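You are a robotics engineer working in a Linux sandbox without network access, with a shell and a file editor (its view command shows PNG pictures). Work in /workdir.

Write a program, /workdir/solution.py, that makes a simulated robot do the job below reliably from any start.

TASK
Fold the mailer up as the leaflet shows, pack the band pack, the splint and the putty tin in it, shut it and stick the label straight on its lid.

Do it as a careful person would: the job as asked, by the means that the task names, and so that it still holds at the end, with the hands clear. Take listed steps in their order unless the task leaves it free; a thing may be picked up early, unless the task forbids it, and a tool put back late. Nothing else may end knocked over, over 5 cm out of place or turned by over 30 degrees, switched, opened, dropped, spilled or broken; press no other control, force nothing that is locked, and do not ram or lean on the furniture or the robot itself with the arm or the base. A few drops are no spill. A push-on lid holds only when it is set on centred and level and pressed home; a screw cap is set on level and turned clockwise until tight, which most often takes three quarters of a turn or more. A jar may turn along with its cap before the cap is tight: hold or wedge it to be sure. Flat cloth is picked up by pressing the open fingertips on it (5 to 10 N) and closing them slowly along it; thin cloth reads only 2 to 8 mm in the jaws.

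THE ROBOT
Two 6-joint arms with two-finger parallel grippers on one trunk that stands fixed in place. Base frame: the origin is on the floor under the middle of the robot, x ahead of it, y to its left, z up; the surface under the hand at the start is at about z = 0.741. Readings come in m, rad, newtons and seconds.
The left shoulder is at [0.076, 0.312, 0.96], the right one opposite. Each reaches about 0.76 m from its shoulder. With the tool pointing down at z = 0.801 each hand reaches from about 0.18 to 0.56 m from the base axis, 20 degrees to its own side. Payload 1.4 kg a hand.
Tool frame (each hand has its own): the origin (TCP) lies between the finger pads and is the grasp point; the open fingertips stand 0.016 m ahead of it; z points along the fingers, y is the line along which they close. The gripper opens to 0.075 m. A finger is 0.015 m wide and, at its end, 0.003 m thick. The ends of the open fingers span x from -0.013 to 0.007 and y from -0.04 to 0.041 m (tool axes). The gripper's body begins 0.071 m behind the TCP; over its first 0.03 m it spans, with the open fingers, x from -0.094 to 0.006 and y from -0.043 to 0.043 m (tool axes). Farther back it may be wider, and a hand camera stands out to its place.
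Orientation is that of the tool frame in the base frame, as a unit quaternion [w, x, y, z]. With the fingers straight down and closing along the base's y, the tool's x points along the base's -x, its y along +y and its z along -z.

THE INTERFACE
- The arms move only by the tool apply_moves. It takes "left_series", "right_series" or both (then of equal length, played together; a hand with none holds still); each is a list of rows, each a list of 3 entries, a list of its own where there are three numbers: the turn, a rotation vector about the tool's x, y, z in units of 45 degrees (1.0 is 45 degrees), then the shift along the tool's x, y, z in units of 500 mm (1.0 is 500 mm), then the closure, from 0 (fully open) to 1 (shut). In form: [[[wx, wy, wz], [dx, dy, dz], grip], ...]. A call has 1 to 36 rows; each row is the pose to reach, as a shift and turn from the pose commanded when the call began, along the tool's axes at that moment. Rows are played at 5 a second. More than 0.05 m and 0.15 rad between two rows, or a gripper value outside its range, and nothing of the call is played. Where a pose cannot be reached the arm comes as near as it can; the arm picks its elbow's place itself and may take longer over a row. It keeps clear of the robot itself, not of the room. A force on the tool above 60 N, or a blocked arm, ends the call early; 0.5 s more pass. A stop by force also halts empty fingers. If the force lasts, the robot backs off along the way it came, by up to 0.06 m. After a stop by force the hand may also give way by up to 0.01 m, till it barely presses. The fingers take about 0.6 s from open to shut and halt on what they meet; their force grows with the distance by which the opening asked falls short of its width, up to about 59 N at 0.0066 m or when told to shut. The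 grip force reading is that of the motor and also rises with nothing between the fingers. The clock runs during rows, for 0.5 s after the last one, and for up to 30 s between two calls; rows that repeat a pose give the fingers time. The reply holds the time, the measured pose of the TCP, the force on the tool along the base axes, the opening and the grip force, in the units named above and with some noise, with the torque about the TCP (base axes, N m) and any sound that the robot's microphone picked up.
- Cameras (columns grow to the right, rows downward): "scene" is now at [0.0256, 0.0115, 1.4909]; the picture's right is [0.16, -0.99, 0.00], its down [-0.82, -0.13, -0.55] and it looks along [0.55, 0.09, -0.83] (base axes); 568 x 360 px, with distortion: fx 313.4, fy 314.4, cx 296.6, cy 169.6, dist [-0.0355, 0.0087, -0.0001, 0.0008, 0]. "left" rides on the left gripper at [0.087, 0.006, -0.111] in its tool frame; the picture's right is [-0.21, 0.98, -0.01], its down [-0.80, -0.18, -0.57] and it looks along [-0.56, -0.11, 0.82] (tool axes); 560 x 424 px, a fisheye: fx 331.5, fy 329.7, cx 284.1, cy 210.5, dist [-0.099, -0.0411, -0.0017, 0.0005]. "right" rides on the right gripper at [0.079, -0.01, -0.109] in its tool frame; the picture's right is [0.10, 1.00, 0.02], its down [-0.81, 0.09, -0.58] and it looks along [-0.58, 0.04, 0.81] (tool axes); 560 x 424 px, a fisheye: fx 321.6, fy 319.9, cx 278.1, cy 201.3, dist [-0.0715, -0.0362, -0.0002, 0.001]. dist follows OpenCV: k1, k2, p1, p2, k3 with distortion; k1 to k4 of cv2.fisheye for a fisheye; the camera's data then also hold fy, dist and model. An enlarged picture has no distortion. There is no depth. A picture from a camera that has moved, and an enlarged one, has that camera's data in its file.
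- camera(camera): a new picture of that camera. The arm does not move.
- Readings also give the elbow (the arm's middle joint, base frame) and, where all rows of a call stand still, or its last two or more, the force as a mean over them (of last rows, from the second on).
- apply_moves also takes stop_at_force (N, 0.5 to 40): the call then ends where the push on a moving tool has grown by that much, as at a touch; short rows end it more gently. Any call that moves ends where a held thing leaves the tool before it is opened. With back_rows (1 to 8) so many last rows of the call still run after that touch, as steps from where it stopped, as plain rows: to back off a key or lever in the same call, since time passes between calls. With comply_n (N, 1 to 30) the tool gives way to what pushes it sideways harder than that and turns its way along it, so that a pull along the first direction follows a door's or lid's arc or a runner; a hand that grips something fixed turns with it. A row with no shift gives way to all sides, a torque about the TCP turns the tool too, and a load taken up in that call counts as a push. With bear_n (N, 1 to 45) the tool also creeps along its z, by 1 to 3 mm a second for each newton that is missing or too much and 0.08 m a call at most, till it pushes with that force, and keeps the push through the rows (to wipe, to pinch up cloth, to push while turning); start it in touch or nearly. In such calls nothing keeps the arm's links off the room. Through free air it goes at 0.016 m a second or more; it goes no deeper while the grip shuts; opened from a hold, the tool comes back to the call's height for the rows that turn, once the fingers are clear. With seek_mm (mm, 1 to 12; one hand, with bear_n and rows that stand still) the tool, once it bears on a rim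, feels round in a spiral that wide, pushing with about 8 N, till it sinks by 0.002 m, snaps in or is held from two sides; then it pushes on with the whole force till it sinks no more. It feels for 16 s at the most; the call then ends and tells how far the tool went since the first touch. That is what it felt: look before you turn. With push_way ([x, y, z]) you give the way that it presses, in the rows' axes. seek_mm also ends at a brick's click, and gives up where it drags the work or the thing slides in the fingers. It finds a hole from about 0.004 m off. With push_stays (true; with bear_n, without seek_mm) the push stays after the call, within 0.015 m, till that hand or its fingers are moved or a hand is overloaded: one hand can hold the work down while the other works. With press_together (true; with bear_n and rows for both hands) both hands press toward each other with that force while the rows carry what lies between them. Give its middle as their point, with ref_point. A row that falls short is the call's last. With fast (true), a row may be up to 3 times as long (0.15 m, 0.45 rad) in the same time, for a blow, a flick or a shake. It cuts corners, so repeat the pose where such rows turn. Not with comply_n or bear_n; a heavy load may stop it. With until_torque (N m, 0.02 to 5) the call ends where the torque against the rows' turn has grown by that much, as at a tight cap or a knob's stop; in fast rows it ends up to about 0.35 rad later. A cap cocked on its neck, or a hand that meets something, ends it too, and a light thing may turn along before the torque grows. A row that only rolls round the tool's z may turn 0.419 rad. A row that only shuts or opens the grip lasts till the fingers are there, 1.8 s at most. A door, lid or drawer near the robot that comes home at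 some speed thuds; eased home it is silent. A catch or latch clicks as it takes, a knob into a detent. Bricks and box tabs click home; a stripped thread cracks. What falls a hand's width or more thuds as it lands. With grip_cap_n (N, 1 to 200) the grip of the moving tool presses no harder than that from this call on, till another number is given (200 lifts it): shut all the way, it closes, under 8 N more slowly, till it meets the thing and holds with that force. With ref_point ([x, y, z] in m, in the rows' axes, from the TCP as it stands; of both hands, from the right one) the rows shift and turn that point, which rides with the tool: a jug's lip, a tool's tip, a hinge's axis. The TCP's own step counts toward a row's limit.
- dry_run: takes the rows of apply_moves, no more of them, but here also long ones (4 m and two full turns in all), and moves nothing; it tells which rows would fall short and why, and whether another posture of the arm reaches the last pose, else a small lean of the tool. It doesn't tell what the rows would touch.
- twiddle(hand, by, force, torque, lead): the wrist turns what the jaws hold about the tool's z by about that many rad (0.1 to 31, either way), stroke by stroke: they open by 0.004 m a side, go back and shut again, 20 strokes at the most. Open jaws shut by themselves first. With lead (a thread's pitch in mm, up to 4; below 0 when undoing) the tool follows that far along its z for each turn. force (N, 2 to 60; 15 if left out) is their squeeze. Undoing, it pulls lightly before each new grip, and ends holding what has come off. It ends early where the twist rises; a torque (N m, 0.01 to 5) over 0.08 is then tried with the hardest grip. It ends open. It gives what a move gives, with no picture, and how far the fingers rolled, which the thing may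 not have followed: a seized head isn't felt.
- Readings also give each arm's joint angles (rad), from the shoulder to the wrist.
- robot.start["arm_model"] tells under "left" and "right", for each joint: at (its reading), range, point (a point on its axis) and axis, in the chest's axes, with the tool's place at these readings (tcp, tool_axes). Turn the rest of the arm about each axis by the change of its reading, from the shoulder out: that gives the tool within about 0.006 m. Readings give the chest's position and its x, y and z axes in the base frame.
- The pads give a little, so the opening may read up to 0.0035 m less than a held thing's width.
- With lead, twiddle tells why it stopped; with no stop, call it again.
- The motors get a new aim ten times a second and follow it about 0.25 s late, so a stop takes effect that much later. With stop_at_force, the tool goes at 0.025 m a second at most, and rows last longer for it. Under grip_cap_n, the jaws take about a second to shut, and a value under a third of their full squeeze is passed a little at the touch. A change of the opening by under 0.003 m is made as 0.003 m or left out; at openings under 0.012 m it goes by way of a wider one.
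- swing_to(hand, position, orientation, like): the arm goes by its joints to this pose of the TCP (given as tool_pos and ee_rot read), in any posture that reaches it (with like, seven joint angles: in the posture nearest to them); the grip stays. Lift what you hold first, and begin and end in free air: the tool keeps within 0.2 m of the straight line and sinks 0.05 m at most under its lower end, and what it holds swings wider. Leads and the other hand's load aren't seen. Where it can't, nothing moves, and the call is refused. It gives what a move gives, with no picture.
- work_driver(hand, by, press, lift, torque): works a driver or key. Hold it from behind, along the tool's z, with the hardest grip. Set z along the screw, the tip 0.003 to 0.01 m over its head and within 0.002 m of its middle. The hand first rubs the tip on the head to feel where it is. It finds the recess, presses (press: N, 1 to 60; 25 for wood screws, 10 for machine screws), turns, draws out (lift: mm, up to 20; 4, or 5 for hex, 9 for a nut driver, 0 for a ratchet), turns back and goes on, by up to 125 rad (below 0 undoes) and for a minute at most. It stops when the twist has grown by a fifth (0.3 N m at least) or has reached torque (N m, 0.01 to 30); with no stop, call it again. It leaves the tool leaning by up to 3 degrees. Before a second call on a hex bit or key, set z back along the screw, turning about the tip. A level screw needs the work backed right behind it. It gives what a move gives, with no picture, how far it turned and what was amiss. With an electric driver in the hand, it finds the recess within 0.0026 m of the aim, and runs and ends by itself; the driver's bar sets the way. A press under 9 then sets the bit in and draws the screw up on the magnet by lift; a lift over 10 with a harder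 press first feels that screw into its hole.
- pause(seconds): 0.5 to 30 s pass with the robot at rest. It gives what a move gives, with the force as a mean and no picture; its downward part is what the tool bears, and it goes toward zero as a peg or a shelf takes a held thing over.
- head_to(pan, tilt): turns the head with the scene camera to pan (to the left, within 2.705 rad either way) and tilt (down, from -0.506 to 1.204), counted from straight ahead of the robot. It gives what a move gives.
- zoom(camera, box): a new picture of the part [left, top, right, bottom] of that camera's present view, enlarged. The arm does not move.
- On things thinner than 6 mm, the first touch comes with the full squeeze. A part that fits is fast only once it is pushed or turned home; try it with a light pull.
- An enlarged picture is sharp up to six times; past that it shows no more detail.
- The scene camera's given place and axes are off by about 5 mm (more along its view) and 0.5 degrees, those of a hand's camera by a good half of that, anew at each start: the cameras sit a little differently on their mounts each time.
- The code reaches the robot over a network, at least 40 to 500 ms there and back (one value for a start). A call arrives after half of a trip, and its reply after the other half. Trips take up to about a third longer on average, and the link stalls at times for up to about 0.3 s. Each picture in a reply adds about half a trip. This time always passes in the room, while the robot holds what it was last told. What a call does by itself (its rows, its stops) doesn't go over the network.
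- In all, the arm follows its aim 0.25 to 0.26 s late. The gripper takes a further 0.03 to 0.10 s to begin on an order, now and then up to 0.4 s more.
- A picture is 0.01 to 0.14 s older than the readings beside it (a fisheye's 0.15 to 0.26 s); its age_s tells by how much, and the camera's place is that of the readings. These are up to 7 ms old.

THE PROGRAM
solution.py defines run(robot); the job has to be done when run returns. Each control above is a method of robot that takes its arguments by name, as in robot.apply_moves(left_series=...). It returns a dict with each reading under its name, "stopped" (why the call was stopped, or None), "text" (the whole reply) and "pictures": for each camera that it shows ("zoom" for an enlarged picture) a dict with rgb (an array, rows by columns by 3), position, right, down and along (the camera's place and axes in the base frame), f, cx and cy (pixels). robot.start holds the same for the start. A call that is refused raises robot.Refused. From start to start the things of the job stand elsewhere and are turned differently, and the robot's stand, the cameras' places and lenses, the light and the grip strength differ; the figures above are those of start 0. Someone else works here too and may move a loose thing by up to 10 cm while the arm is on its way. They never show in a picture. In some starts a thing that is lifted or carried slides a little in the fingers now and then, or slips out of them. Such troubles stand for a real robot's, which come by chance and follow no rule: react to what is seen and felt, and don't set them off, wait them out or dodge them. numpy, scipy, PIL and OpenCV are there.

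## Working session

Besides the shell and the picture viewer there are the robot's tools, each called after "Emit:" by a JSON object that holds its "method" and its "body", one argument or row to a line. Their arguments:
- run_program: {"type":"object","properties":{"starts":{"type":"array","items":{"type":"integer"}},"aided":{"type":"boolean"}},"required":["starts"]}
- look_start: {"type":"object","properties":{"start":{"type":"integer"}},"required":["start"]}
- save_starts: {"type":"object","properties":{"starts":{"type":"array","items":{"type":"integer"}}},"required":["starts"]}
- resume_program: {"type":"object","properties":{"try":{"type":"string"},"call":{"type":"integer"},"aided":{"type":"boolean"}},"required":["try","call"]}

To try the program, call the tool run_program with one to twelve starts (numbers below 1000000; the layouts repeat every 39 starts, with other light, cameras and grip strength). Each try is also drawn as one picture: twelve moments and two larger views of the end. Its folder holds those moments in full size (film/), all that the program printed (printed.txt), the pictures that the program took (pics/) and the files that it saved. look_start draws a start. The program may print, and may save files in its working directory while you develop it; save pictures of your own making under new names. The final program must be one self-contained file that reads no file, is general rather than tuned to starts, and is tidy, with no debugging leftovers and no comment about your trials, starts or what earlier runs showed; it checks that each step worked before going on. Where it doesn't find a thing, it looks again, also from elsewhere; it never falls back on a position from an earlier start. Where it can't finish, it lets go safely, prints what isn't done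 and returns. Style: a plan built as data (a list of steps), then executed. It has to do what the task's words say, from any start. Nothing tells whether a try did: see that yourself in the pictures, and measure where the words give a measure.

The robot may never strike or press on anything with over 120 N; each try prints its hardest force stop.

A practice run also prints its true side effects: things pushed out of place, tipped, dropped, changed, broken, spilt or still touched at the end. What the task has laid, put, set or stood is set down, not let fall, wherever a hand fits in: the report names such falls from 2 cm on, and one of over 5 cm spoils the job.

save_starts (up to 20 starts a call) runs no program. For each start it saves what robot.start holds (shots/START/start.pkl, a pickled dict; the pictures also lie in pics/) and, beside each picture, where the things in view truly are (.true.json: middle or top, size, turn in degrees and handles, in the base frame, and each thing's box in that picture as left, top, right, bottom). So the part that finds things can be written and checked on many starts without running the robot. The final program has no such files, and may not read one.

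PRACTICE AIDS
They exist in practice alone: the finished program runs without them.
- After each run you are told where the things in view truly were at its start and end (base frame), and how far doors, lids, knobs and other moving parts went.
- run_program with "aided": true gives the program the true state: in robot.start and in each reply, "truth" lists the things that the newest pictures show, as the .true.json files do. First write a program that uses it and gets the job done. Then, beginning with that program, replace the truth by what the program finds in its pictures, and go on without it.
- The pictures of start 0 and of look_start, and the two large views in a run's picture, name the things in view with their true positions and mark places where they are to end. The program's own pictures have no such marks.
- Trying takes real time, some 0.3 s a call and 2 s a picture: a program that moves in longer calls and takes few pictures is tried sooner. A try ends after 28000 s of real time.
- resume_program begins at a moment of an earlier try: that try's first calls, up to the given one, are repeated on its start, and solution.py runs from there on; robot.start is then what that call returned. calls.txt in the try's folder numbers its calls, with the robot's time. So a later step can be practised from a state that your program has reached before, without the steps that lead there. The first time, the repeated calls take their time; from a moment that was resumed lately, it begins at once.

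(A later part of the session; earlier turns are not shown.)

View /workdir/start0/pics/000_scene.png

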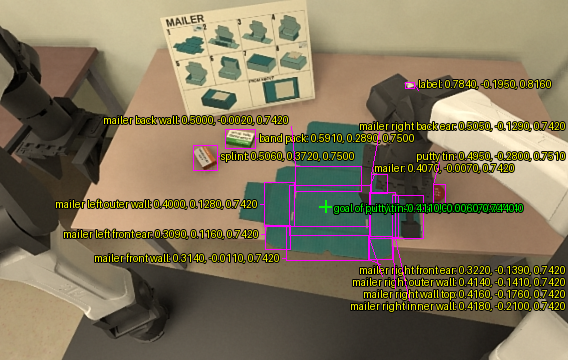

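```bash
cd /workdir && for r in 079 080; do echo == $r; cat runs/${r}_start12/log.txt | grep -v "plan z" | sed -E 's/ [LR][a-z]+~[0-9.]+//g; s/ [LR][bf]e=(8|9)[0-9.]*//g; s/ (Rbe|Ri|Ro|Lw)=[0-9.]+//g' | cut -c1-200 | tail -16; done; cat runs/081_start12/calls.txt | tail -14 | cut -c1-120
```

```text
== 079
  waited [25.0, 0.0] M[382, 42, 736] -90 t0 | B=84.0 F=83.8 Li=118.7 Lo=90.4 Lt=60.9
[681s]   1/1 lag[6 3 1]: l tip[-105 -18 24] F[2 -2 -0] o9  M[381, 43, 736] -90 t0 | B=83.9 F=83.8 Li=119.3 Lo=90.4 Lt=60.3
[682s]   1/1 lag[9 4 2]: l tip[-107 -19 22] F[5 -2 3] o9  M[381, 43, 736] -90 t0 | B=83.9 F=83.8 Li=119.0 Lo=90.4 Lt=60.6
[684s]   1/1 lag[8 4 1]: l tip[-109 -19 22] F[6 1 3] o13  M[381, 43, 736] -90 t0 | B=83.9 F=83.8 Li=118.8 Lo=90.4 Lt=60.8
[686s]   1/1 lag[8 4 0]: l tip[-111 -19 20] F[6 0 4] o17  M[381, 43, 736] -90 t0 | B=83.9 F=83.8 Li=118.7 Lo=90.4 Lt=60.9
[687s]   1/1 lag[9 5 1]: l tip[-116 -20 18] F[7 -0 7] o25  M[381, 43, 736] -90 t0 | B=83.9 F=83.8 Li=118.4 Lo=90.4 Lt=61.2
  waited [24.6, 0.0] M[381, 43, 736] -90 t0 | B=83.9 F=83.8 Li=118.4 Lo=90.4 Lt=61.2
[691s]   1/1 lag[6 5 2]: l tip[-105 -20 22] F[2 1 -2] o9  M[380, 44, 736] -90 t0 | B=83.9 F=83.8 Li=119.3 Lo=90.4 Lt=60.3
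[693s]   1/1 lag[10 7 4]: l tip[-108 -22 20] F[5 1 -0] o9  M[380, 44, 736] -90 t0 | B=83.9 F=83.8 Li=119.1 Lo=90.4 Lt=60.6
[694s]   1/1 lag[9 7 2]: l tip[-110 -22 20] F[8 -0 2] o14  M[380, 44, 736] -90 t0 | B=83.9 F=83.8 Li=119.0 Lo=90.4 Lt=60.6
[696s]   1/1 lag[9 8 2]: l tip[-112 -23 19] F[7 0 3] o17  M[380, 44, 736] -90 t0 | B=83.9 F=83.8 Li=118.8 Lo=90.4 Lt=60.8
[698s]   1/1 lag[10 8 2]: l tip[-117 -23 17] F[7 1 6] o26  M[380, 44, 736] -90 t0 | B=83.9 F=83.8 Li=118.4 Lo=90.4 Lt=61.2
  waited [23.7, 0.0] M[380, 44, 736] -90 t0 | B=83.9 F=83.8 Li=118.4 Lo=90.4 Lt=61.3
[705s]   3/3 lag[-3 -1 -7]: l tip[-109 -14 109] F[-0 0 -0] o70  M[380, 44, 736] -90 t0 | B=83.9 F=83.7 Li=71.6 Lo=52.6 Lt=34.9
LOOK rolled [715s] M[380, 44, 736] -90 t0 | B~85.0 F~85.0 Li=71.6 Lo=52.5 Lt=34.9
Trouble the left hand has no room at stop 0 of its stroke ['run', 'roll_side', '_held', 'hold', 'plan_stroke']
== 080
why: reach 1 of 1
  why z [-0 7 -6] x [-0 -6 -7] table/trunk 30 other 79 {}
Trouble the left hand has no room at stop 14 of its stroke ['run', 'roll_side', '_why_planned', '_planned', 'plan', 'plan', 'plan_stroke']
268 716.9 s camera
269 717.3 s camera
270 723.1 s apply_moves
271 725.5 s apply_moves
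272 728.9 s apply_moves
273 731.7 s apply_moves
274 733.9 s apply_moves
275 736.2 s apply_moves
276 737.4 s apply_moves
277 739.2 s apply_moves
278 740.5 s apply_moves
279 741.9 s apply_moves
280 743.0 s apply_moves
281 744.1 s swing_to
```

```bash
cd /workdir && cat > exp/e37.py <<'EOF'
@guarded
def run(robot):
    b=stored_bench(robot,'B=82 F=82 Lbe=90 Lfe=90 Li=121 Lo=90 Lt=58 Rbe=80 Rfe=85 Ri=43 Ro=32 Rt=3 Lw=20');A=b.angles
    DIG[0]=1;hand='left';s=-1
    for h in HANDS: b.rig.come_to_rest(h)
    b.rig.move({'right':[pose(None,0.03*EZ)@b.arms['right'].at]})
    eye(b,'right',(-98,0,55),(-1,0.1,-0.7),0.24,60)
    turns=axes((0.04*s,0.67,-0.74),-EY)[None]
    def go(x,z,op,push,press):
        st=touch((s*x,20,z),-s*EX,None,-s*EX,turns,closure=closure_for(op),force=(s*push,0,-press),at=PALM)
        T=b.mailer@st.poses[0]
        b.rig.move({hand:[(pushing(hand,T,b.mailer[:3,:3]@st.force,PALM),st.closure)]},0.05);b.rig.wait(.5)
        state(b,f'{z} {op} {push} {press} tz{(inverse(b.mailer)@b.arms[hand].at)[:3,2]*100}',hand)
    go(95,22,7,5,0);go(95,14,7,6,2);go(95,10,12,8,6);peek(b,'right',(-98,-10,50),90)
    for p in (12,20,28,36,44):
        go(95,10,14,9,p)
        if 'click' in b.rig.heard: break
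    peek(b,'right',(-98,-10,50),90)
EOF
sh b.sh e37
```

```text
(no output)
```

Emit:
{"method": "resume_program", "body": {
  "try": "081_start12",
  "call": 276,
  "aided": true
}}

```text
start 12: the program ran to its end; ended at 747 s after 9 calls; force stops 0; side effects: kit box left side is still touched; kit box left inner is still touched; picture: runs/082_start12/film.png
truly, at the start (base frame, m): mailer middle [0.45, 0.119, 0.736], turned -84.0 degrees; band pack middle [0.473, -0.23, 0.743], turned -16.0 degrees; mailer inside top [0.454, 0.119, 0.737], turned -84.0 degrees; splint middle [0.573, 0.466, 0.744], turned 74.0 degrees; putty tin middle [0.482, 0.424, 0.743], turned 27.0 degrees; label middle [0.66, -0.149, 0.809], turned -109.0 degrees; mailer right front ear middle [0.372, -0.017, 0.736], turned to -0.0 degrees (shut 90.0, open 0.0); mailer right wall top middle [0.468, -0.05, 0.736], turned to 0.0 degrees (shut 90.0, open 0.0); mailer right inner wall middle [0.472, -0.084, 0.736], turned to 0.0 degrees (shut 90.0, open 0.0); mailer right outer wall middle [0.464, -0.015, 0.736], turned to 0.0 degrees (shut 90.0, open 0.0); mailer front wall middle [0.358, 0.109, 0.736], turned to 0.0 degrees (shut 90.0, open 0.0); mailer right back ear middle [0.555, 0.002, 0.736], turned to 0.0 degrees (shut 90.0, open 0.0); mailer back wall middle [0.543, 0.129, 0.736], turned to -0.0 degrees (shut 90.0, open 0.0); mailer left front ear middle [0.346, 0.236, 0.736], turned to -0.0 degrees (shut 90.0, open 0.0); mailer left inner wall middle [0.429, 0.322, 0.736], turned to 0.0 degrees (shut 90.0, open 0.0); mailer right lid wing middle [0.647, 0.024, 0.736], turned to 0.0 degrees (shut 90.0, open 0.0)
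truly, at the end (base frame, m): mailer middle [0.38, 0.044, 0.736], turned -89.0 degrees; band pack middle [0.473, -0.23, 0.743], turned -16.0 degrees; mailer inside top [0.384, 0.044, 0.737], turned -89.0 degrees; splint middle [0.573, 0.466, 0.744], turned 74.0 degrees; putty tin middle [0.482, 0.424, 0.743], turned 27.0 degrees; label middle [0.66, -0.149, 0.809], turned -109.0 degrees; mailer left inner wall middle [0.379, 0.141, 0.771], turned to 121.0 degrees (shut 90.0, open 0.0); mailer left outer wall middle [0.379, 0.147, 0.767], turned to 90.4 degrees (shut 90.0, open 0.0); mailer left wall top middle [0.379, 0.144, 0.8], turned to 58.5 degrees (shut 90.0, open 0.0); mailer left front ear middle [0.341, 0.143, 0.769], turned to 90.0 degrees (shut 90.0, open 0.0); mailer front wall middle [0.315, 0.043, 0.767], turned to 82.4 degrees (shut 90.0, open 0.0); mailer right front ear middle [0.343, -0.059, 0.769], turned to 84.2 degrees (shut 90.0, open 0.0); mailer back wall middle [0.446, 0.045, 0.767], turned to 82.4 degrees (shut 90.0, open 0.0); mailer left lid wing middle [0.448, 0.159, 0.859], turned to 19.7 degrees (shut 90.0, open 0.0); mailer lid middle [0.457, 0.045, 0.858], turned to 0.7 degrees (shut 90.0, open 0.0); mailer right back ear middle [0.42, -0.061, 0.769], turned to 79.5 degrees (shut 90.0, open 0.0)
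truly, parts that move: mailer right front ear turns from 90 (shut) to 0 (open) degrees: -0 at the start, -0 to 84.2 on the way, 84.2 at the end; mailer right wall top turns from 90 (shut) to 0 (open) degrees: 0 at the start, 0 to 2.4 on the way, 2.4 at the end; mailer right inner wall turns from 90 (shut) to 0 (open) degrees: 0 at the start, 0 to 43.2 on the way, 43.2 at the end; mailer right outer wall turns from 90 (shut) to 0 (open) degrees: 0 at the start, 0 to 32 on the way, 32 at the end; mailer front wall turns from 90 (shut) to 0 (open) degrees: 0 at the start, 0 to 83.7 on the way, 82.4 at the end; mailer right back ear turns from 90 (shut) to 0 (open) degrees: 0 at the start, 0 to 79.5 on the way, 79.5 at the end; mailer back wall turns from 90 (shut) to 0 (open) degrees: -0 at the start, -0 to 83.9 on the way, 82.4 at the end; mailer left front ear turns from 90 (shut) to 0 (open) degrees: -0 at the start, -0 to 90 on the way, 90 at the end
```

```bash
cd /workdir && cat > ls.sh <<'EOF'
N=${N:-70} W=270 sh l.sh ${1:-2} ${2:-1} ${3:-4} | grep -v -E "plan z|x[0-9]\.[0-9]:" | sed -E 's/ [LR][a-z]+~[0-9.]+//g; s/M\[.*t0 \|//; s/ [LR][bf]e=(8|9)[0-9.]*//g'
EOF
sh ls.sh 2 1 2
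```

```text
   >> [746s]  right hand out of reach, approached as far as the arm can: row 11 (row 11: the arm would meet the other arm; short by 0.007 m and 0.14 rad)
Trouble the right hand was stopped on its way ['run', 'eye', 'begin', 'travel']ls: cannot access 'runs/082_start12/pics/*zoom.png': No such file or directory
```

```bash
cd /workdir && sed -i "s/    eye(b,'right'.*/    b.travel('right',PARKED['right'])/; s/peek(b,'right',(-98,-10,50),90)/peek(b,'left',(-100,-10,60),150)/" exp/e37.py && sh b.sh e37
```

```text
(no output)
```

Emit:
{"method": "resume_program", "body": {
  "try": "081_start12",
  "call": 276,
  "aided": true
}}

```text
start 12: the program ran to its end; ended at 777 s after 29 calls; force stops 0; side effects: kit box left side is still touched; kit box left inner is still touched; picture: runs/083_start12/film.png
truly, at the start (base frame, m): mailer middle [0.45, 0.119, 0.736], turned -84.0 degrees; band pack middle [0.473, -0.23, 0.743], turned -16.0 degrees; mailer inside top [0.454, 0.119, 0.737], turned -84.0 degrees; splint middle [0.573, 0.466, 0.744], turned 74.0 degrees; putty tin middle [0.482, 0.424, 0.743], turned 27.0 degrees; label middle [0.66, -0.149, 0.809], turned -109.0 degrees; mailer right front ear middle [0.372, -0.017, 0.736], turned to -0.0 degrees (shut 90.0, open 0.0); mailer right wall top middle [0.468, -0.05, 0.736], turned to 0.0 degrees (shut 90.0, open 0.0); mailer right inner wall middle [0.472, -0.084, 0.736], turned to 0.0 degrees (shut 90.0, open 0.0); mailer right outer wall middle [0.464, -0.015, 0.736], turned to 0.0 degrees (shut 90.0, open 0.0); mailer front wall middle [0.358, 0.109, 0.736], turned to 0.0 degrees (shut 90.0, open 0.0); mailer right back ear middle [0.555, 0.002, 0.736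], turned to 0.0 degrees (shut 90.0, open 0.0); mailer back wall middle [0.543, 0.129, 0.736], turned to -0.0 degrees (shut 90.0, open 0.0); mailer left front ear middle [0.346, 0.236, 0.736], turned to -0.0 degrees (shut 90.0, open 0.0); mailer left inner wall middle [0.429, 0.322, 0.736], turned to 0.0 degrees (shut 90.0, open 0.0); mailer right lid wing middle [0.647, 0.024, 0.736], turned to 0.0 degrees (shut 90.0, open 0.0)
truly, at the end (base frame, m): mailer middle [0.372, 0.077, 0.736], turned -87.0 degrees; band pack middle [0.473, -0.23, 0.743], turned -16.0 degrees; mailer inside top [0.376, 0.077, 0.738], turned -87.0 degrees; splint middle [0.573, 0.466, 0.744], turned 74.0 degrees; putty tin middle [0.482, 0.424, 0.743], turned 27.0 degrees; label middle [0.66, -0.149, 0.809], turned -109.0 degrees; mailer left outer wall middle [0.366, 0.18, 0.768], turned to 90.4 degrees (shut 90.0, open 0.0); mailer left inner wall middle [0.366, 0.173, 0.771], turned to 117.6 degrees (shut 90.0, open 0.0); mailer left back ear middle [0.404, 0.179, 0.77], turned to 90.0 degrees (shut 90.0, open 0.0); mailer left wall top middle [0.366, 0.176, 0.801], turned to 62.0 degrees (shut 90.0, open 0.0); mailer left front ear middle [0.328, 0.174, 0.769], turned to 90.0 degrees (shut 90.0, open 0.0); mailer back wall middle [0.437, 0.08, 0.768], turned to 82.8 degrees (shut 90.0, open 0.0); mailer left lid wing middle [0.433, 0.194, 0.861], turned to 19.7 degrees (shut 90.0, open 0.0); mailer front wall middle [0.306, 0.073, 0.767], turned to 82.9 degrees (shut 90.0, open 0.0); mailer lid middle [0.448, 0.081, 0.859], turned to 0.2 degrees (shut 90.0, open 0.0); mailer right front ear middle [0.339, -0.028, 0.769], turned to 84.0 degrees (shut 90.0, open 0.0)
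truly, parts that move: mailer right front ear turns from 90 (shut) to 0 (open) degrees: -0 at the start, -0 to 84.2 on the way, 84 at the end; mailer right wall top turns from 90 (shut) to 0 (open) degrees: 0 at the start, 0 to 0 on the way, 0 at the end; mailer right inner wall turns from 90 (shut) to 0 (open) degrees: 0 at the start, 0 to 0 on the way, 0 at the end; mailer right outer wall turns from 90 (shut) to 0 (open) degrees: 0 at the start, 0 to 32 on the way, 32 at the end; mailer front wall turns from 90 (shut) to 0 (open) degrees: 0 at the start, 0 to 82.9 on the way, 82.9 at the end; mailer right back ear turns from 90 (shut) to 0 (open) degrees: 0 at the start, 0 to 79.5 on the way, 79.5 at the end; mailer back wall turns from 90 (shut) to 0 (open) degrees: -0 at the start, -0 to 82.9 on the way, 82.8 at the end; mailer left front ear turns from 90 (shut) to 0 (open) degrees: -0 at the start, -0 to 90 on the way, 90 at the end
```

```bash
cd /workdir && sh ls.sh 2 1 2
```

```text
[750s] 22 7 5 0 tz[-5 68 -73]: l tip[-103 23 30] F[1 -3 9] o9   B=82.5 F=82.5 Li=120.6 Lo=90.4 Lt=58.9 Lw=19.7 Rbe=79.5
   MOVED [751s] [4 0 0] -1.0 ['<module>', 'run', 'run', 'go', 'move', 'play']
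[753s] 14 7 6 2 tz[-5 70 -71]: l tip[-103 29 29] F[0 -4 14] o9   B=82.5 F=82.5 Li=120.3 Lo=90.4 Lt=59.2 Lw=19.7 Rbe=79.5
   MOVED [755s] [-1 17 0] 1.0 ['<module>', 'run', 'run', 'go', 'move', 'play']
[756s] 10 12 8 6 tz[-12 68 -72]: l tip[-122 23 16] F[3 -1 15] o13   B=82.7 F=82.7 Li=117.7 Lo=90.4 Lt=62.0 Lw=19.7 Rbe=79.5
   MOVED [758s] [1 5 0] 1.0 ['<module>', 'run', 'run', 'go', 'move', 'play']
[759s] 10 14 9 12 tz[-13 67 -73]: l tip[-129 21 14] F[-2 -2 21] o12   B=82.9 F=82.9 Li=114.9 Lo=90.4 Lt=64.9 Lw=19.7 Rbe=79.5
[762s] 10 14 9 20 tz[-13 66 -74]: l tip[-131 17 10] F[-4 -2 26] o12   B=82.9 F=82.9 Li=115.1 Lo=90.4 Lt=64.7 Lw=19.7 Rbe=79.5
   >> [763s]  left hand out of reach, approached as far as the arm can: row 2 (row 2: the arm would meet the robot's body; short by 0.01 m and 0.035 rad)
[766s] 10 14 9 28 tz[-9 68 -72]: l tip[-121 26 17] F[1 -0 2] o14   B=82.8 F=82.9 Li=117.1 Lo=90.2 Lt=59.8 Lw=19.7 Rbe=79.5
   MOVED [769s] [-8 6 0] 0.0 ['<module>', 'run', 'run', 'go', 'move', 'play']
   >> [769s]  left hand out of reach, approached as far as the arm can: row 11 (row 11: the arm would meet the robot's body; short by 0.012 m and 0.035 rad)
[771s] 10 14 9 36 tz[-12 66 -74]: l tip[-129 17 15] F[0 1 0] o14   B=82.9 F=82.9 Li=115.0 Lo=90.2 Lt=64.5 Lw=19.7 Rbe=79.5
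   MOVED [774s] [-10 7 0] 2.0 ['<module>', 'run', 'run', 'go', 'move', 'play']
   >> [774s]  left hand out of reach, approached as far as the arm can: row 10 (row 10: the arm would meet the robot's body; short by 0.012 m and 0.035 rad)
   >> [775s] stopped (left hand): the held thing left the tool; the commanded pose is now the measured one 
[777s] 10 14 9 44 tz[-13 63 -77]: l tip[-135 4 13] F[-1 -0 -0] o14   B=82.8 F=82.9 Li=117.6 Lo=90.4 Lt=62.0 Lw=19.7
```

View /workdir/tmp/m.jpg

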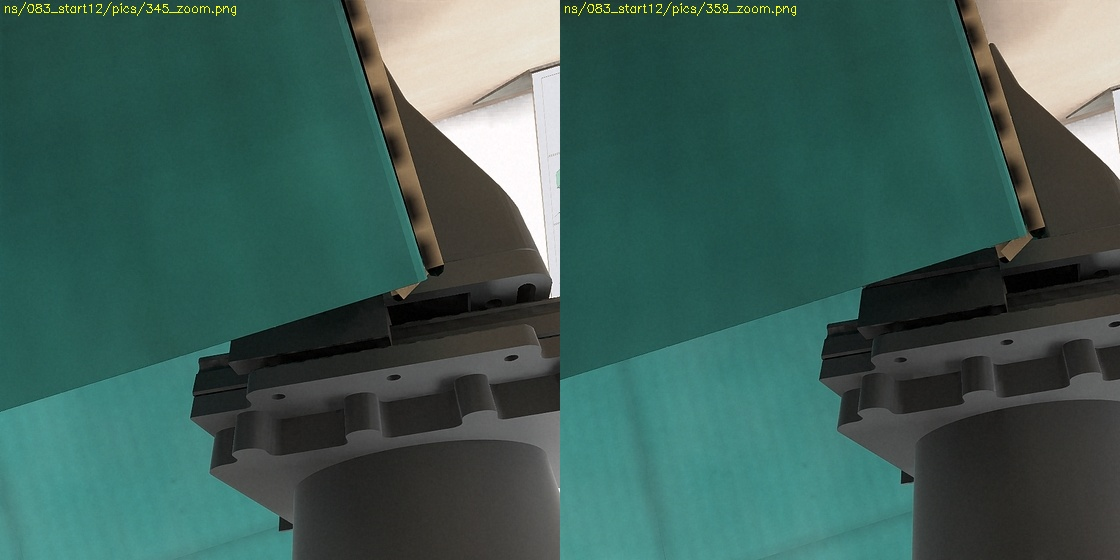

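```bash
cd /workdir && grep -E "LOOK|held" runs/079_start12/log.txt | cut -c1-190; sed -n 228,248p runs/079_start12/calls.txt | tr '\n' ';'
cat > exp/e37.py <<'EOF'
@guarded
def run(robot):
    b=stored_bench(robot,'B=86 F=86 Lbe=82 Lfe=82 Li=71 Lo=53 Lt=35 Rbe=80 Rfe=85 Ri=43 Ro=32 Rt=3 Lw=20');A=b.angles
    DIG[0]=1;hand='left';s=-1
    stroke = b.plan(hand, side_rolling(hand, 20, A)[:-7])
    b.hold([(-s * x, 0) for x in (25, 45)], stroke, press=18)
    b.play(b.begin(stroke))
    turns=axes((0.04*s,0.67,-0.74),-EY)[None]
    def go(x,z,op,push,press):
        st=touch((s*x,20,z),-s*EX,None,-s*EX,turns,closure=closure_for(op))
        T=b.mailer@st.poses[0]
        T=pushing(hand,pushing(hand,T,-press*EZ,PALM),b.mailer[:3,0]*s*push)
        b.rig.move({hand:[(T,st.closure)]},0.05);b.rig.wait(.5)
        state(b,f'{z} {op} {push} {press} tz{(inverse(b.mailer)@b.arms[hand].at)[:3,2]*100}',hand)
    go(95,28,7,4,4)
    for o,p in ((11,10),(11,16),(11,22),(15,22),(15,28),(15,34)):
        go(95,28,o,5,p)
        if 'click' in b.rig.heard: break
EOF
sh b.sh e37
```

```text
LOOK pressed [649s] M[382, 41, 736] -90 t0 | B~85 F~85 Lbe=84 Lfe=83 Li=71 Lo=50 Lt=35 Lw=20 Rbe~82 Rfe~85 Ri=43 Ro~40
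[658s] held z[-1 3 -8]: r tip[38 -8 -3] F[-1 -1 21] o0  M[382, 41, 736] -90 t0 | B=86.1 F=85.6 Lbe=83.7 Lfe=83.3 Li~71.4 Lo~50.3 Lt~34.8 Lw~19.7 Rbe=79.5 Rfe=84.2 Ri=43.3 Ro=31.5
LOOK rolled [715s] M[380, 44, 736] -90 t0 | B~85.0 F~85.0 Lbe=82.5 Lfe=82.3 Li=71.6 Lo=52.5 Lt=34.9 Lw=19.7 Rbe~82.0 Rfe~85.0 Ri=43.2 Ro~40.0
Trouble the left hand has no room at stop 0 of its stroke ['run', 'roll_side', '_held', 'hold', 'plan_stroke']
228 629.3 s camera;229 629.7 s camera;230 630.0 s camera;231 634.4 s apply_moves;232 639.0 s apply_moves;233 641.2 s apply_moves;234 644.8 s apply_moves;235 649.2 s apply_moves;236 649.4 s zoom;237 655.4 s apply_moves;238 657.9 s apply_moves;239 660.8 s apply_moves;240 663.6 s apply_moves;241 665.7 s apply_moves;242 668.6 s apply_moves;243 670.3 s apply_moves;244 672.0 s apply_moves;245 673.7 s apply_moves;246 675.4 s apply_moves;247 676.7 s apply_moves;248 678.5 s pause;
```

Emit:
{"method": "resume_program", "body": {
  "try": "079_start12",
  "call": 236,
  "aided": true
}}

```text
start 12: the program ran to its end; ended at 691 s after 24 calls; force stops 0; side effects: kit box is still touched; kit box left inner is still touched; kit box left roll is still touched; picture: runs/084_start12/film.png
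truly, at the start (base frame, m): mailer middle [0.45, 0.119, 0.736], turned -84.0 degrees; band pack middle [0.473, -0.23, 0.743], turned -16.0 degrees; mailer inside top [0.454, 0.119, 0.737], turned -84.0 degrees; splint middle [0.573, 0.466, 0.744], turned 74.0 degrees; putty tin middle [0.482, 0.424, 0.743], turned 27.0 degrees; label middle [0.66, -0.149, 0.809], turned -109.0 degrees; mailer right front ear middle [0.372, -0.017, 0.736], turned to -0.0 degrees (shut 90.0, open 0.0); mailer right wall top middle [0.468, -0.05, 0.736], turned to 0.0 degrees (shut 90.0, open 0.0); mailer right inner wall middle [0.472, -0.084, 0.736], turned to 0.0 degrees (shut 90.0, open 0.0); mailer right outer wall middle [0.464, -0.015, 0.736], turned to 0.0 degrees (shut 90.0, open 0.0); mailer front wall middle [0.358, 0.109, 0.736], turned to 0.0 degrees (shut 90.0, open 0.0); mailer right back ear middle [0.555, 0.002, 0.736], turned to 0.0 degrees (shut 90.0, open 0.0); mailer back wall middle [0.543, 0.129, 0.736], turned to -0.0 degrees (shut 90.0, open 0.0); mailer left front ear middle [0.346, 0.236, 0.736], turned to -0.0 degrees (shut 90.0, open 0.0); mailer left inner wall middle [0.429, 0.322, 0.736], turned to 0.0 degrees (shut 90.0, open 0.0); mailer right lid wing middle [0.647, 0.024, 0.736], turned to 0.0 degrees (shut 90.0, open 0.0)
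truly, at the end (base frame, m): mailer middle [0.381, 0.042, 0.736], turned -90.0 degrees; band pack middle [0.473, -0.23, 0.743], turned -16.0 degrees; mailer inside top [0.385, 0.042, 0.737], turned -90.0 degrees; splint middle [0.573, 0.466, 0.744], turned 74.0 degrees; putty tin middle [0.482, 0.424, 0.743], turned 27.0 degrees; label middle [0.66, -0.149, 0.809], turned -109.0 degrees; mailer left outer wall middle [0.38, 0.146, 0.767], turned to 90.2 degrees (shut 90.0, open 0.0); mailer left inner wall middle [0.38, 0.138, 0.771], turned to 117.6 degrees (shut 90.0, open 0.0); mailer left front ear middle [0.343, 0.142, 0.769], turned to 89.8 degrees (shut 90.0, open 0.0); mailer left wall top middle [0.38, 0.142, 0.8], turned to 60.2 degrees (shut 90.0, open 0.0); mailer left back ear middle [0.418, 0.143, 0.769], turned to 89.8 degrees (shut 90.0, open 0.0); mailer front wall middle [0.316, 0.042, 0.767], turned to 83.9 degrees (shut 90.0, open 0.0); mailer right front ear middle [0.344, -0.061, 0.769], turned to 84.2 degrees (shut 90.0, open 0.0); mailer back wall middle [0.446, 0.043, 0.767], turned to 83.9 degrees (shut 90.0, open 0.0); mailer right back ear middle [0.42, -0.062, 0.768], turned to 79.5 degrees (shut 90.0, open 0.0); mailer right outer wall middle [0.382, -0.088, 0.752], turned to 31.7 degrees (shut 90.0, open 0.0)
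truly, parts that move: mailer right front ear turns from 90 (shut) to 0 (open) degrees: -0 at the start, -0 to 84.9 on the way, 84.2 at the end; mailer right wall top turns from 90 (shut) to 0 (open) degrees: 0 at the start, 0 to 2.5 on the way, 2.4 at the end; mailer right inner wall turns from 90 (shut) to 0 (open) degrees: 0 at the start, 0 to 43.4 on the way, 43.3 at the end; mailer right outer wall turns from 90 (shut) to 0 (open) degrees: 0 at the start, 0 to 40.2 on the way, 31.7 at the end; mailer front wall turns from 90 (shut) to 0 (open) degrees: 0 at the start, 0 to 85.7 on the way, 83.9 at the end; mailer right back ear turns from 90 (shut) to 0 (open) degrees: 0 at the start, 0 to 81.6 on the way, 79.5 at the end; mailer back wall turns from 90 (shut) to 0 (open) degrees: -0 at the start, -0 to 86.2 on the way, 83.9 at the end; mailer left front ear turns from 90 (shut) to 0 (open) degrees: -0 at the start, -0 to 90 on the way, 89.8 at the end
```

```bash
cd /workdir && sh ls.sh 2 1 2
```

```text
[659s] held z[-2 3 -8]: r tip[30 -4 0] F[-1 1 18] o0   B=86.1 F=85.6 Rbe=79.5 Ri=43.3 Ro=31.5
[669s]   10/10 lag[5 -2 -7]: l tip[-103 22 32] F[1 -0 0] o9   B=83.9 F=83.8 Li=122.3 Lo=90.5 Lt=57.1 Rbe=79.5 Ro=31.6
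[672s] 28 7 4 4 tz[-6 67 -74]: l tip[-103 21 31] F[2 1 1] o9   B=83.9 F=83.8 Li=121.4 Lo=90.4 Lt=58.0 Rbe=79.5 Ro=31.6
[675s] 28 11 5 10 tz[-6 66 -75]: l tip[-107 13 25] F[5 3 2] o11   B=84.0 F=83.9 Li=119.6 Lo=90.4 Lt=60.0 Rbe=79.5 Ro=31.7
[677s] 28 11 5 16 tz[-6 63 -77]: l tip[-107 6 16] F[5 3 3] o11   B=84.0 F=83.9 Li=119.2 Lo=90.4 Lt=60.4 Rbe=79.5 Ro=31.7
[680s] 28 11 5 22 tz[-6 61 -79]: l tip[-110 -2 9] F[6 4 6] o11   B=84.0 F=83.9 Li=118.8 Lo=90.4 Lt=60.8 Rbe=79.5 Ro=31.7
[683s] 28 15 5 22 tz[-6 60 -79]: l tip[-111 -3 9] F[5 4 7] o15   B=84.0 F=83.9 Li=117.8 Lo=90.3 Lt=61.9 Rbe=79.5 Ro=31.7
   >> [684s]  left hand out of reach, approached as far as the arm can: row 1 (row 1: the arm would meet the robot's body; short by 0.009 m and 0.035 rad)
[686s] 28 15 5 28 tz[-4 62 -79]: l tip[-105 1 11] F[1 -1 2] o15   B=84.0 F=83.9 Li=116.9 Lo=90.3 Lt=62.2 Rbe=79.5 Ro=31.7
   >> [689s]  left hand out of reach, approached as far as the arm can: row 9 (row 9: the arm would meet the robot's body; short by 0.007 m and 0.017 rad)
[691s] 28 15 5 34 tz[-3 61 -79]: l tip[-104 1 11] F[-0 1 1] o15   B=83.9 F=83.9 Li=117.6 Lo=90.2 Lt=60.2 Rbe=79.5 Ro=31.7
```

```bash
cd /workdir && sed -i 's/^PALM = .*/PALM = (7 * MM, 0, -62 * MM)/' src/core.py && cat > tmp/q.py <<'EOF'
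import sys;sys.path.insert(0,'/workdir')
exec(''.join(open(f'/workdir/src/{n}.py').read() for n in 'core blank motion work slide fold'.split()))
np.set_printoptions(precision=3,suppress=True)
M=level(.381,.042,.7345,-90*DEG);s=-1;hand='left'
turns=axes((0.04*s,0.67,-0.74),-EY)[None]
for press in (22,28):
    st=touch((s*95,20,28),-s*EX,None,-s*EX,turns,closure=closure_for(15));T=M@st.poses[0]
    T=pushing(hand,pushing(hand,T,-press*EZ,(.006,0,-.05)),M[:3,0]*s*5)
    q=solve_arm(hand,T)[0];print(press,q,apply(T,[-0.044,0,-0.085]),apply(T,[0.086,0,-0.122]));print(arm_balls(hand,q)[0][:4])
EOF
python3 tmp/q.py
```

```text
22 [-0.565  0.504  0.927 -0.09  -0.442 -0.409] [0.311 0.182 0.813] [0.177 0.193 0.797]
[[0.286 0.157 0.887]
 [0.335 0.126 0.901]
 [0.264 0.171 0.957]
 [0.255 0.177 1.021]]
28 [-0.566  0.528  0.943 -0.045 -0.427 -0.411] [0.296 0.19  0.804] [0.162 0.201 0.799]
[[0.278 0.162 0.879]
 [0.328 0.13  0.887]
 [0.26  0.173 0.95 ]
 [0.253 0.177 1.014]]
```

```bash
cd /workdir && sed -i 's/(apply(T, \[0.086, 0, -0.122\]), 0.16)/(apply(T, [0.086, 0, -0.122]), 0.17)/' src/motion.py && cat > exp/e37.py <<'EOF'
@guarded
def run(robot):
    b=stored_bench(robot,'B=86 F=86 Lbe=82 Lfe=82 Li=71 Lo=53 Lt=35 Rbe=80 Rfe=85 Ri=43 Ro=32 Rt=3 Lw=20');A=b.angles
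    DIG[0]=1;hand='left';s=-1
    stroke = b.plan(hand, side_rolling(hand, 24, A)[:-8])
    b.hold([(-s * x, 0) for x in (25, 45)], stroke, press=18)
    b.play(b.begin(stroke))
    turns=axes((0.0*s,0.71,-0.70),-EY)[None]
    def go(x,z,op,push,press):
        st=touch((s*x,35,z),-s*EX,None,-s*EX,turns,closure=closure_for(op))
        T=b.mailer@st.poses[0]
        T=pushing(hand,pushing(hand,T,-press*EZ,PALM),b.mailer[:3,0]*s*push)
        b.rig.move({hand:[(T,st.closure)]},0.05);b.rig.wait(.5)
        state(b,f'{z} {op} {push} {press} tz{(inverse(b.mailer)@b.arms[hand].at)[:3,2]*100}',hand)
    go(95,22,20,4,2)
    for o,p in ((15,6),(12,12),(12,18),(12,24),(12,30),(15,30),(15,38)):
        go(95,17,o,5,p)
        if 'click' in b.rig.heard: break
    peek(b,'left',(-100,-10,60),150)
EOF
sh b.sh e37
```

```text
(no output)
```

Emit:
{"method": "resume_program", "body": {
  "try": "079_start12",
  "call": 236,
  "aided": true
}}

```text
start 12: the program ran to its end; ended at 681 s after 17 calls; force stops 0; side effects: kit box is still touched; kit box left inner is still touched; kit box left roll is still touched; picture: runs/085_start12/film.png
truly, at the start (base frame, m): mailer middle [0.45, 0.119, 0.736], turned -84.0 degrees; band pack middle [0.473, -0.23, 0.743], turned -16.0 degrees; mailer inside top [0.454, 0.119, 0.737], turned -84.0 degrees; splint middle [0.573, 0.466, 0.744], turned 74.0 degrees; putty tin middle [0.482, 0.424, 0.743], turned 27.0 degrees; label middle [0.66, -0.149, 0.809], turned -109.0 degrees; mailer right front ear middle [0.372, -0.017, 0.736], turned to -0.0 degrees (shut 90.0, open 0.0); mailer right wall top middle [0.468, -0.05, 0.736], turned to 0.0 degrees (shut 90.0, open 0.0); mailer right inner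 wall middle [0.472, -0.084, 0.736], turned to 0.0 degrees (shut 90.0, open 0.0); mailer right outer wall middle [0.464, -0.015, 0.736], turned to 0.0 degrees (shut 90.0, open 0.0); mailer front wall middle [0.358, 0.109, 0.736], turned to 0.0 degrees (shut 90.0, open 0.0); mailer right back ear middle [0.555, 0.002, 0.736], turned to 0.0 degrees (shut 90.0, open 0.0); mailer back wall middle [0.543, 0.129, 0.736], turned to -0.0 degrees (shut 90.0, open 0.0); mailer left front ear middle [0.346, 0.236, 0.736], turned to -0.0 degrees (shut 90.0, open 0.0); mailer left inner wall middle [0.429, 0.322, 0.736], turned to 0.0 degrees (shut 90.0, open 0.0); mailer right lid wing middle [0.647, 0.024, 0.736], turned to 0.0 degrees (shut 90.0, open 0.0)
truly, at the end (base frame, m): mailer middle [0.382, 0.041, 0.736], turned -90.0 degrees; band pack middle [0.473, -0.23, 0.743], turned -16.0 degrees; mailer inside top [0.386, 0.041, 0.737], turned -90.0 degrees; putty tin middle [0.482, 0.424, 0.743], turned 27.0 degrees; label middle [0.66, -0.149, 0.809], turned -109.0 degrees; mailer left outer wall middle [0.382, 0.145, 0.767], turned to 90.1 degrees (shut 90.0, open 0.0); mailer left inner wall middle [0.382, 0.138, 0.769], turned to 100.4 degrees (shut 90.0, open 0.0); mailer left wall top middle [0.382, 0.141, 0.799], turned to 79.9 degrees (shut 90.0, open 0.0); mailer left front ear middle [0.347, 0.142, 0.767], turned to 89.7 degrees (shut 90.0, open 0.0); mailer front wall middle [0.319, 0.041, 0.767], turned to 87.6 degrees (shut 90.0, open 0.0); mailer back wall middle [0.445, 0.041, 0.767], turned to 86.7 degrees (shut 90.0, open 0.0); mailer right front ear middle [0.346, -0.061, 0.767], turned to 84.2 degrees (shut 90.0, open 0.0); mailer right back ear middle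 [0.418, -0.064, 0.767], turned to 79.6 degrees (shut 90.0, open 0.0); mailer right outer wall middle [0.382, -0.089, 0.752], turned to 31.6 degrees (shut 90.0, open 0.0); mailer left lid wing middle [0.442, 0.155, 0.86], turned to 19.7 degrees (shut 90.0, open 0.0); mailer right wall top middle [0.382, -0.119, 0.771], turned to 2.4 degrees (shut 90.0, open 0.0)
truly, parts that move: mailer right front ear turns from 90 (shut) to 0 (open) degrees: -0 at the start, -0 to 84.2 on the way, 84.2 at the end; mailer right wall top turns from 90 (shut) to 0 (open) degrees: 0 at the start, 0 to 2.4 on the way, 2.4 at the end; mailer right inner wall turns from 90 (shut) to 0 (open) degrees: 0 at the start, 0 to 43.3 on the way, 43.3 at the end; mailer right outer wall turns from 90 (shut) to 0 (open) degrees: 0 at the start, 0 to 31.6 on the way, 31.6 at the end; mailer front wall turns from 90 (shut) to 0 (open) degrees: 0 at the start, 0 to 87.6 on the way, 87.6 at the end; mailer right back ear turns from 90 (shut) to 0 (open) degrees: 0 at the start, 0 to 79.6 on the way, 79.6 at the end; mailer back wall turns from 90 (shut) to 0 (open) degrees: -0 at the start, -0 to 86.7 on the way, 86.7 at the end; mailer left front ear turns from 90 (shut) to 0 (open) degrees: -0 at the start, -0 to 90 on the way, 89.7 at the end
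```

```bash
cd /workdir && sh ls.sh 2 1 2
```

```text
[659s] held z[-2 3 -8]: r tip[29 -5 0] F[-0 1 18] o0   B=86.1 F=85.6 Rbe=79.5 Ri=43.3 Ro=31.5
[670s]   9/9 lag[3 -2 -7]: l tip[-105 26 31] F[2 -1 1] o20   B=83.9 F=83.8 Li=121.3 Lo=90.4 Lt=53.8 Lw=19.7 Rbe=79.5
[672s] 22 20 4 2 tz[-1 70 -71]: l tip[-108 30 23] F[3 -1 1] o20   B=84.0 F=83.8 Li=120.6 Lo=90.4 Lt=57.6 Rbe=79.5 Ro=31.6
[675s] 17 15 5 6 tz[-1 70 -71]: l tip[-107 29 18] F[4 1 4] o15   B=84.0 F=83.8 Li=119.4 Lo=90.4 Lt=60.2 Rbe=79.5 Ro=31.6
[678s] 17 12 5 12 tz[-1 70 -72]: l tip[-107 28 16] F[3 1 9] o13   B=84.0 F=83.8 Li=111.7 Lo=90.2 Lt=68.3 Rbe=79.5 Ro=31.6
   >> [679s]  heard: click, click
[681s] 17 12 5 18 tz[-2 69 -72]: l tip[-109 25 13] F[4 1 14] o13   B=86.7 F=87.6 Li=100.4 Lo=90.1 Lt=79.9 Rbe=79.6 Ro=31.6
```

```bash
cd /workdir && sed -i "s/B=86 F=86/B=83 F=83/; s/Ro=32/Ro=40/; s/((15,6),(12,12),(12,18),(12,24),(12,30),(15,30),(15,38))/((15,6),(15,12),(15,18),(15,24),(12,24),(15,30),(12,30),(15,38),(12,38))/" exp/e37.py && sh b.sh e37
```

```text
(no output)
```

Emit:
{"method": "resume_program", "body": {
  "try": "078_start12",
  "call": 226,
  "aided": true
}}

```text
start 12: the program ran to its end; ended at 666 s after 24 calls; force stops 0; side effects: kit box is still touched; kit box left roll is still touched; picture: runs/086_start12/film.png
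truly, at the start (base frame, m): mailer middle [0.45, 0.119, 0.736], turned -84.0 degrees; band pack middle [0.473, -0.23, 0.743], turned -16.0 degrees; mailer inside top [0.454, 0.119, 0.737], turned -84.0 degrees; splint middle [0.573, 0.466, 0.744], turned 74.0 degrees; putty tin middle [0.482, 0.424, 0.743], turned 27.0 degrees; label middle [0.66, -0.149, 0.809], turned -109.0 degrees; mailer right front ear middle [0.372, -0.017, 0.736], turned to -0.0 degrees (shut 90.0, open 0.0); mailer right wall top middle [0.468, -0.05, 0.736], turned to 0.0 degrees (shut 90.0, open 0.0); mailer right inner wall middle [0.472, -0.084, 0.736], turned to 0.0 degrees (shut 90.0, open 0.0); mailer right outer wall middle [0.464, -0.015, 0.736], turned to 0.0 degrees (shut 90.0, open 0.0); mailer front wall middle [0.358, 0.109, 0.736], turned to 0.0 degrees (shut 90.0, open 0.0); mailer right back ear middle [0.555, 0.002, 0.736], turned to 0.0 degrees (shut 90.0, open 0.0); mailer back wall middle [0.543, 0.129, 0.736], turned to -0.0 degrees (shut 90.0, open 0.0); mailer left front ear middle [0.346, 0.236, 0.736], turned to -0.0 degrees (shut 90.0, open 0.0); mailer left inner wall middle [0.429, 0.322, 0.736], turned to 0.0 degrees (shut 90.0, open 0.0); mailer right lid wing middle [0.647, 0.024, 0.736], turned to 0.0 degrees (shut 90.0, open 0.0)
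truly, at the end (base frame, m): mailer middle [0.382, 0.042, 0.736], turned -90.0 degrees; band pack middle [0.473, -0.23, 0.743], turned -16.0 degrees; mailer inside top [0.386, 0.042, 0.737], turned -90.0 degrees; putty tin middle [0.482, 0.424, 0.743], turned 27.0 degrees; label middle [0.66, -0.149, 0.809], turned -109.0 degrees; mailer left outer wall middle [0.382, 0.145, 0.767], turned to 89.6 degrees (shut 90.0, open 0.0); mailer left inner wall middle [0.382, 0.138, 0.769], turned to 98.4 degrees (shut 90.0, open 0.0); mailer left wall top middle [0.382, 0.142, 0.799], turned to 80.8 degrees (shut 90.0, open 0.0); mailer left front ear middle [0.346, 0.142, 0.767], turned to 89.5 degrees (shut 90.0, open 0.0); mailer front wall middle [0.319, 0.042, 0.767], turned to 87.3 degrees (shut 90.0, open 0.0); mailer right front ear middle [0.346, -0.061, 0.767], turned to 84.9 degrees (shut 90.0, open 0.0); mailer back wall middle [0.445, 0.042, 0.767], turned to 86.7 degrees (shut 90.0, open 0.0); mailer right back ear middle [0.418, -0.062, 0.767], turned to 81.7 degrees (shut 90.0, open 0.0); mailer right outer wall middle [0.382, -0.086, 0.755], turned to 38.7 degrees (shut 90.0, open 0.0); mailer left lid wing middle [0.441, 0.156, 0.86], turned to 20.6 degrees (shut 90.0, open 0.0); mailer right wall top middle [0.382, -0.113, 0.777], turned to 2.5 degrees (shut 90.0, open 0.0)
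truly, parts that move: mailer right front ear turns from 90 (shut) to 0 (open) degrees: -0 at the start, -0 to 84.9 on the way, 84.9 at the end; mailer right wall top turns from 90 (shut) to 0 (open) degrees: 0 at the start, 0 to 2.5 on the way, 2.5 at the end; mailer right inner wall turns from 90 (shut) to 0 (open) degrees: 0 at the start, 0 to 43.4 on the way, 43.4 at the end; mailer right outer wall turns from 90 (shut) to 0 (open) degrees: 0 at the start, 0 to 40.2 on the way, 38.7 at the end; mailer front wall turns from 90 (shut) to 0 (open) degrees: 0 at the start, 0 to 87.3 on the way, 87.3 at the end; mailer right back ear turns from 90 (shut) to 0 (open) degrees: 0 at the start, 0 to 81.7 on the way, 81.7 at the end; mailer back wall turns from 90 (shut) to 0 (open) degrees: -0 at the start, -0 to 86.7 on the way, 86.7 at the end; mailer left front ear turns from 90 (shut) to 0 (open) degrees: -0 at the start, -0 to 90 on the way, 89.5 at the end
```

```bash
cd /workdir && sh ls.sh 2 1 2
```

```text
[637s] held z[-2 3 -8]: r tip[34 -9 0] F[0 1 16] o0   B=82.6 F=82.6 Ri=43.4 Ro=40.2
[647s]   9/9 lag[-2 -2 -8]: l tip[-101 26 33] F[3 -1 4] o20   B=81.1 F=81.5 Li=118.4 Lo=90.0 Lt=48.7 Ro=40.1
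[649s] 22 20 4 2 tz[0 70 -71]: l tip[-105 30 25] F[3 -1 0] o20   B=81.8 F=81.8 Li=121.2 Lo=90.4 Lt=52.5 Ro=40.1
[652s] 17 15 5 6 tz[-1 70 -71]: l tip[-106 30 18] F[4 1 3] o15   B=82.2 F=82.2 Li=120.8 Lo=90.4 Lt=57.6 Ro=40.1
[654s] 17 15 5 12 tz[-2 70 -72]: l tip[-107 29 17] F[4 -0 11] o15   B=82.5 F=82.5 Li=119.2 Lo=90.4 Lt=59.9 Ro=40.1
[657s] 17 15 5 18 tz[-3 69 -72]: l tip[-110 25 14] F[5 1 14] o15   B=82.7 F=82.7 Li=116.9 Lo=90.3 Lt=62.7 Ro=40.1
[660s] 17 15 5 24 tz[-3 69 -72]: l tip[-111 25 14] F[5 1 20] o15   B=83.0 F=83.0 Li=112.4 Lo=90.0 Lt=67.6 Ro=40.1
[662s] 17 12 5 24 tz[-3 69 -73]: l tip[-110 25 13] F[3 0 20] o13   B=83.4 F=83.4 Li=105.1 Lo=90.4 Lt=75.1 Ro=40.1
   >> [663s]  left hand out of reach, approached as far as the arm can: row 3 (row 3: the arm would meet the robot's body; short by 0.005 m and 0.017 rad) ; heard: click, click
[666s] 17 15 5 30 tz[-1 70 -71]: l tip[-103 31 17] F[1 -1 1] o16   B=86.7 F=87.3 Li=98.4 Lo=89.6 Lt=80.8 Ro=38.7
```

```bash
cd /workdir && cp src/fold.py old/fold_v9.py && python3 - <<'EOF'
import re
p='src/fold.py';s=open(p).read()
a=s.index('def side_creasing');b=s.index('def side_rolling')
s=s[:a]+s[b:]
a=s.index('    return [stop(*now, 20)]');b=s.index('def side_raising')
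s=s[:a]+'''    return [stop(*now, 20)] + [stop(*pair) for pair in way]


def side_seating(hand, stations):
    """Stops with the jaws astride the rolled wall: the inner finger pushes it outward and the palm presses its ridge."""
    s, turns = SIDE[hand], axes((0.03 * SIDE[hand], 0.71, -0.7), -EY)[None]
    return [touch((s * x, y, z), -s * EX, None, -s * EX, turns, angles=side_angles(hand, 90, 180), speed=0.05,
                  closure=closure_for(opening), without=side_panels(hand), force=(s * push, 0.15 * press, -press),
                  at=PALM if press > 5 else TIP) for x, y, z, opening, push, press in stations]


'''+s[b:]
a=s.index('def roll_side')
s=s[:a]+'''def raise_side(bench, attempt, hand):
    s, angles = SIDE[hand], bench.angles
    spots = [(-s * x, 0) for x in (25, 45)]
    if angles[f"{hand} top"] + angles[f"{hand} inner"] > 8:
        stroke = bench.plan(hand, *(side_raising(hand, angles, lean) for lean in LEANS))
        bench.hold(spots, stroke, press=18)
        bend_over(bench, bench.begin(stroke), 5)
    else:
        prise(bench, hand, f"{hand} inner", (s * 170, 0), s * EX, 63.7, 52, 2.4, spots, attempt)


def lock_side(bench, attempt, hand):
    way_in = side_seating(hand, [(86, 30, 30, 34, 3.5, 2), (95, 33, 22, 20, 4, 2), (95, 33, 17, 15, 5, 6)])
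    way_out = side_seating(hand, [(95, 33, 19, 18, 1, 0), (82, 30, 28, 44, 0, 0), (78, 24, 100, 70, 0, 0)])
    stroke = bench.plan(hand, side_rolling(hand, 24, bench.angles) + way_in + way_out)
    bench.hold([(-SIDE[hand] * x, y) for x in (25, 45, 10) for y in (0, 25)], stroke, press=18)
    bench.play(bench.begin(stroke)[:-3])
    bench.rig.heard = ""
    with contextlib.suppress(Trouble):
        for stop in side_seating(hand, [(95, 33, 17, wide, 5, press) for press in (14, 20, 26, 33, 40) for wide in (16, 12)]):
            if "click" not in bench.rig.heard:
                bench.play(Stroke(hand, [stop], bench.mailer @ stop.poses))
    bench.play(stroke[-3:])
    bench.angles.update(stroke.stops[-1].angles)
'''
s=s.replace('s * EX, 53.5, 42, 2.7','s * EX, 53.5, 35, 2.7')
open(p,'w').write(s)
p='src/work.py';s=open(p).read()
open(p,'w').write(s)
EOF
cat > exp/e38.py <<'EOF'
@guarded
def run(robot):
    b=stored_bench(robot,'B~80 F~80 Lbe=82 Lfe=82 Lw=21 Rbe~82 Rfe~85');A=b.angles
    for h in HANDS:
        raise_side(b,0,h);look(b,'prised',**{h+'_inner':20})
        raise_side(b,0,h);look(b,'raised')
    DIG[0]=1
    for h in HANDS:
        lock_side(b,0,h);look(b,'locked')
EOF
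export M="dict(centre=[.384,.044,.736],yaw=-91)"; sh f.sh e38 | cut -c1-150
```

```text
   plan z+0+5-7 x+1-7-5; z+0+5-7 x+1-7-5; z+0+5-7 x+1-7-5; z+0+5-7 x+1-7-5; z+0+5-7 x+1-7-5; z+0+5-7 x+1-7-5; z+0+5-7 x+1-7-5;
   plan z+6+0-7 x+0-9+0; z+6+0-7 x+0-9+0; z+6+1-7 x+1-9-1; z+6+2-6 x+2-9-2; z+5+5-6 x+3-8-4; z+6+4-6 x+2-8-3; z+6+1-7 x+1-9-1;
   plan z+0+4-8 x-1-8-4; z+0+4-8 x-1-8-4; z+0+4-8 x-1-8-4; z+0+4-8 x-1-8-4; z+0+4-8 x-1-8-4; z+0+4-8 x-1-8-4; z+0+4-8 x-1-8-4;
   plan z-6+1-7 x-1-9-1; z-6+1-7 x-1-9-1; z-6+1-7 x-1-9-1; z-6+1-7 x-1-9-1; z-6+2-6 x-2-9-2; z-6+2-6 x-2-9-2; z-6+1-7 x-1-9-1;
   plan z+7+1-6 x+1-9-1; z+6+4-5 x+3-8-2; z+3+6-6 x+3-7-5; z+1+6-7 x+1-7-6; z+0+6-6 x+0-6-6; z+0+6-6 x+0-6-6; z+0+6-6 x+0-6-6;
   plan z-7+1-6 x-1-9-1; z-7+2-6 x-2-9-2; z-4+5-7 x-2-8-4; z-1+5-7 x-1-8-5; z+0+6-6 x+0-6-6; z+0+6-6 x+0-6-6; z+0+6-6 x+0-6-6;
 cpu 5.140085697174072
```

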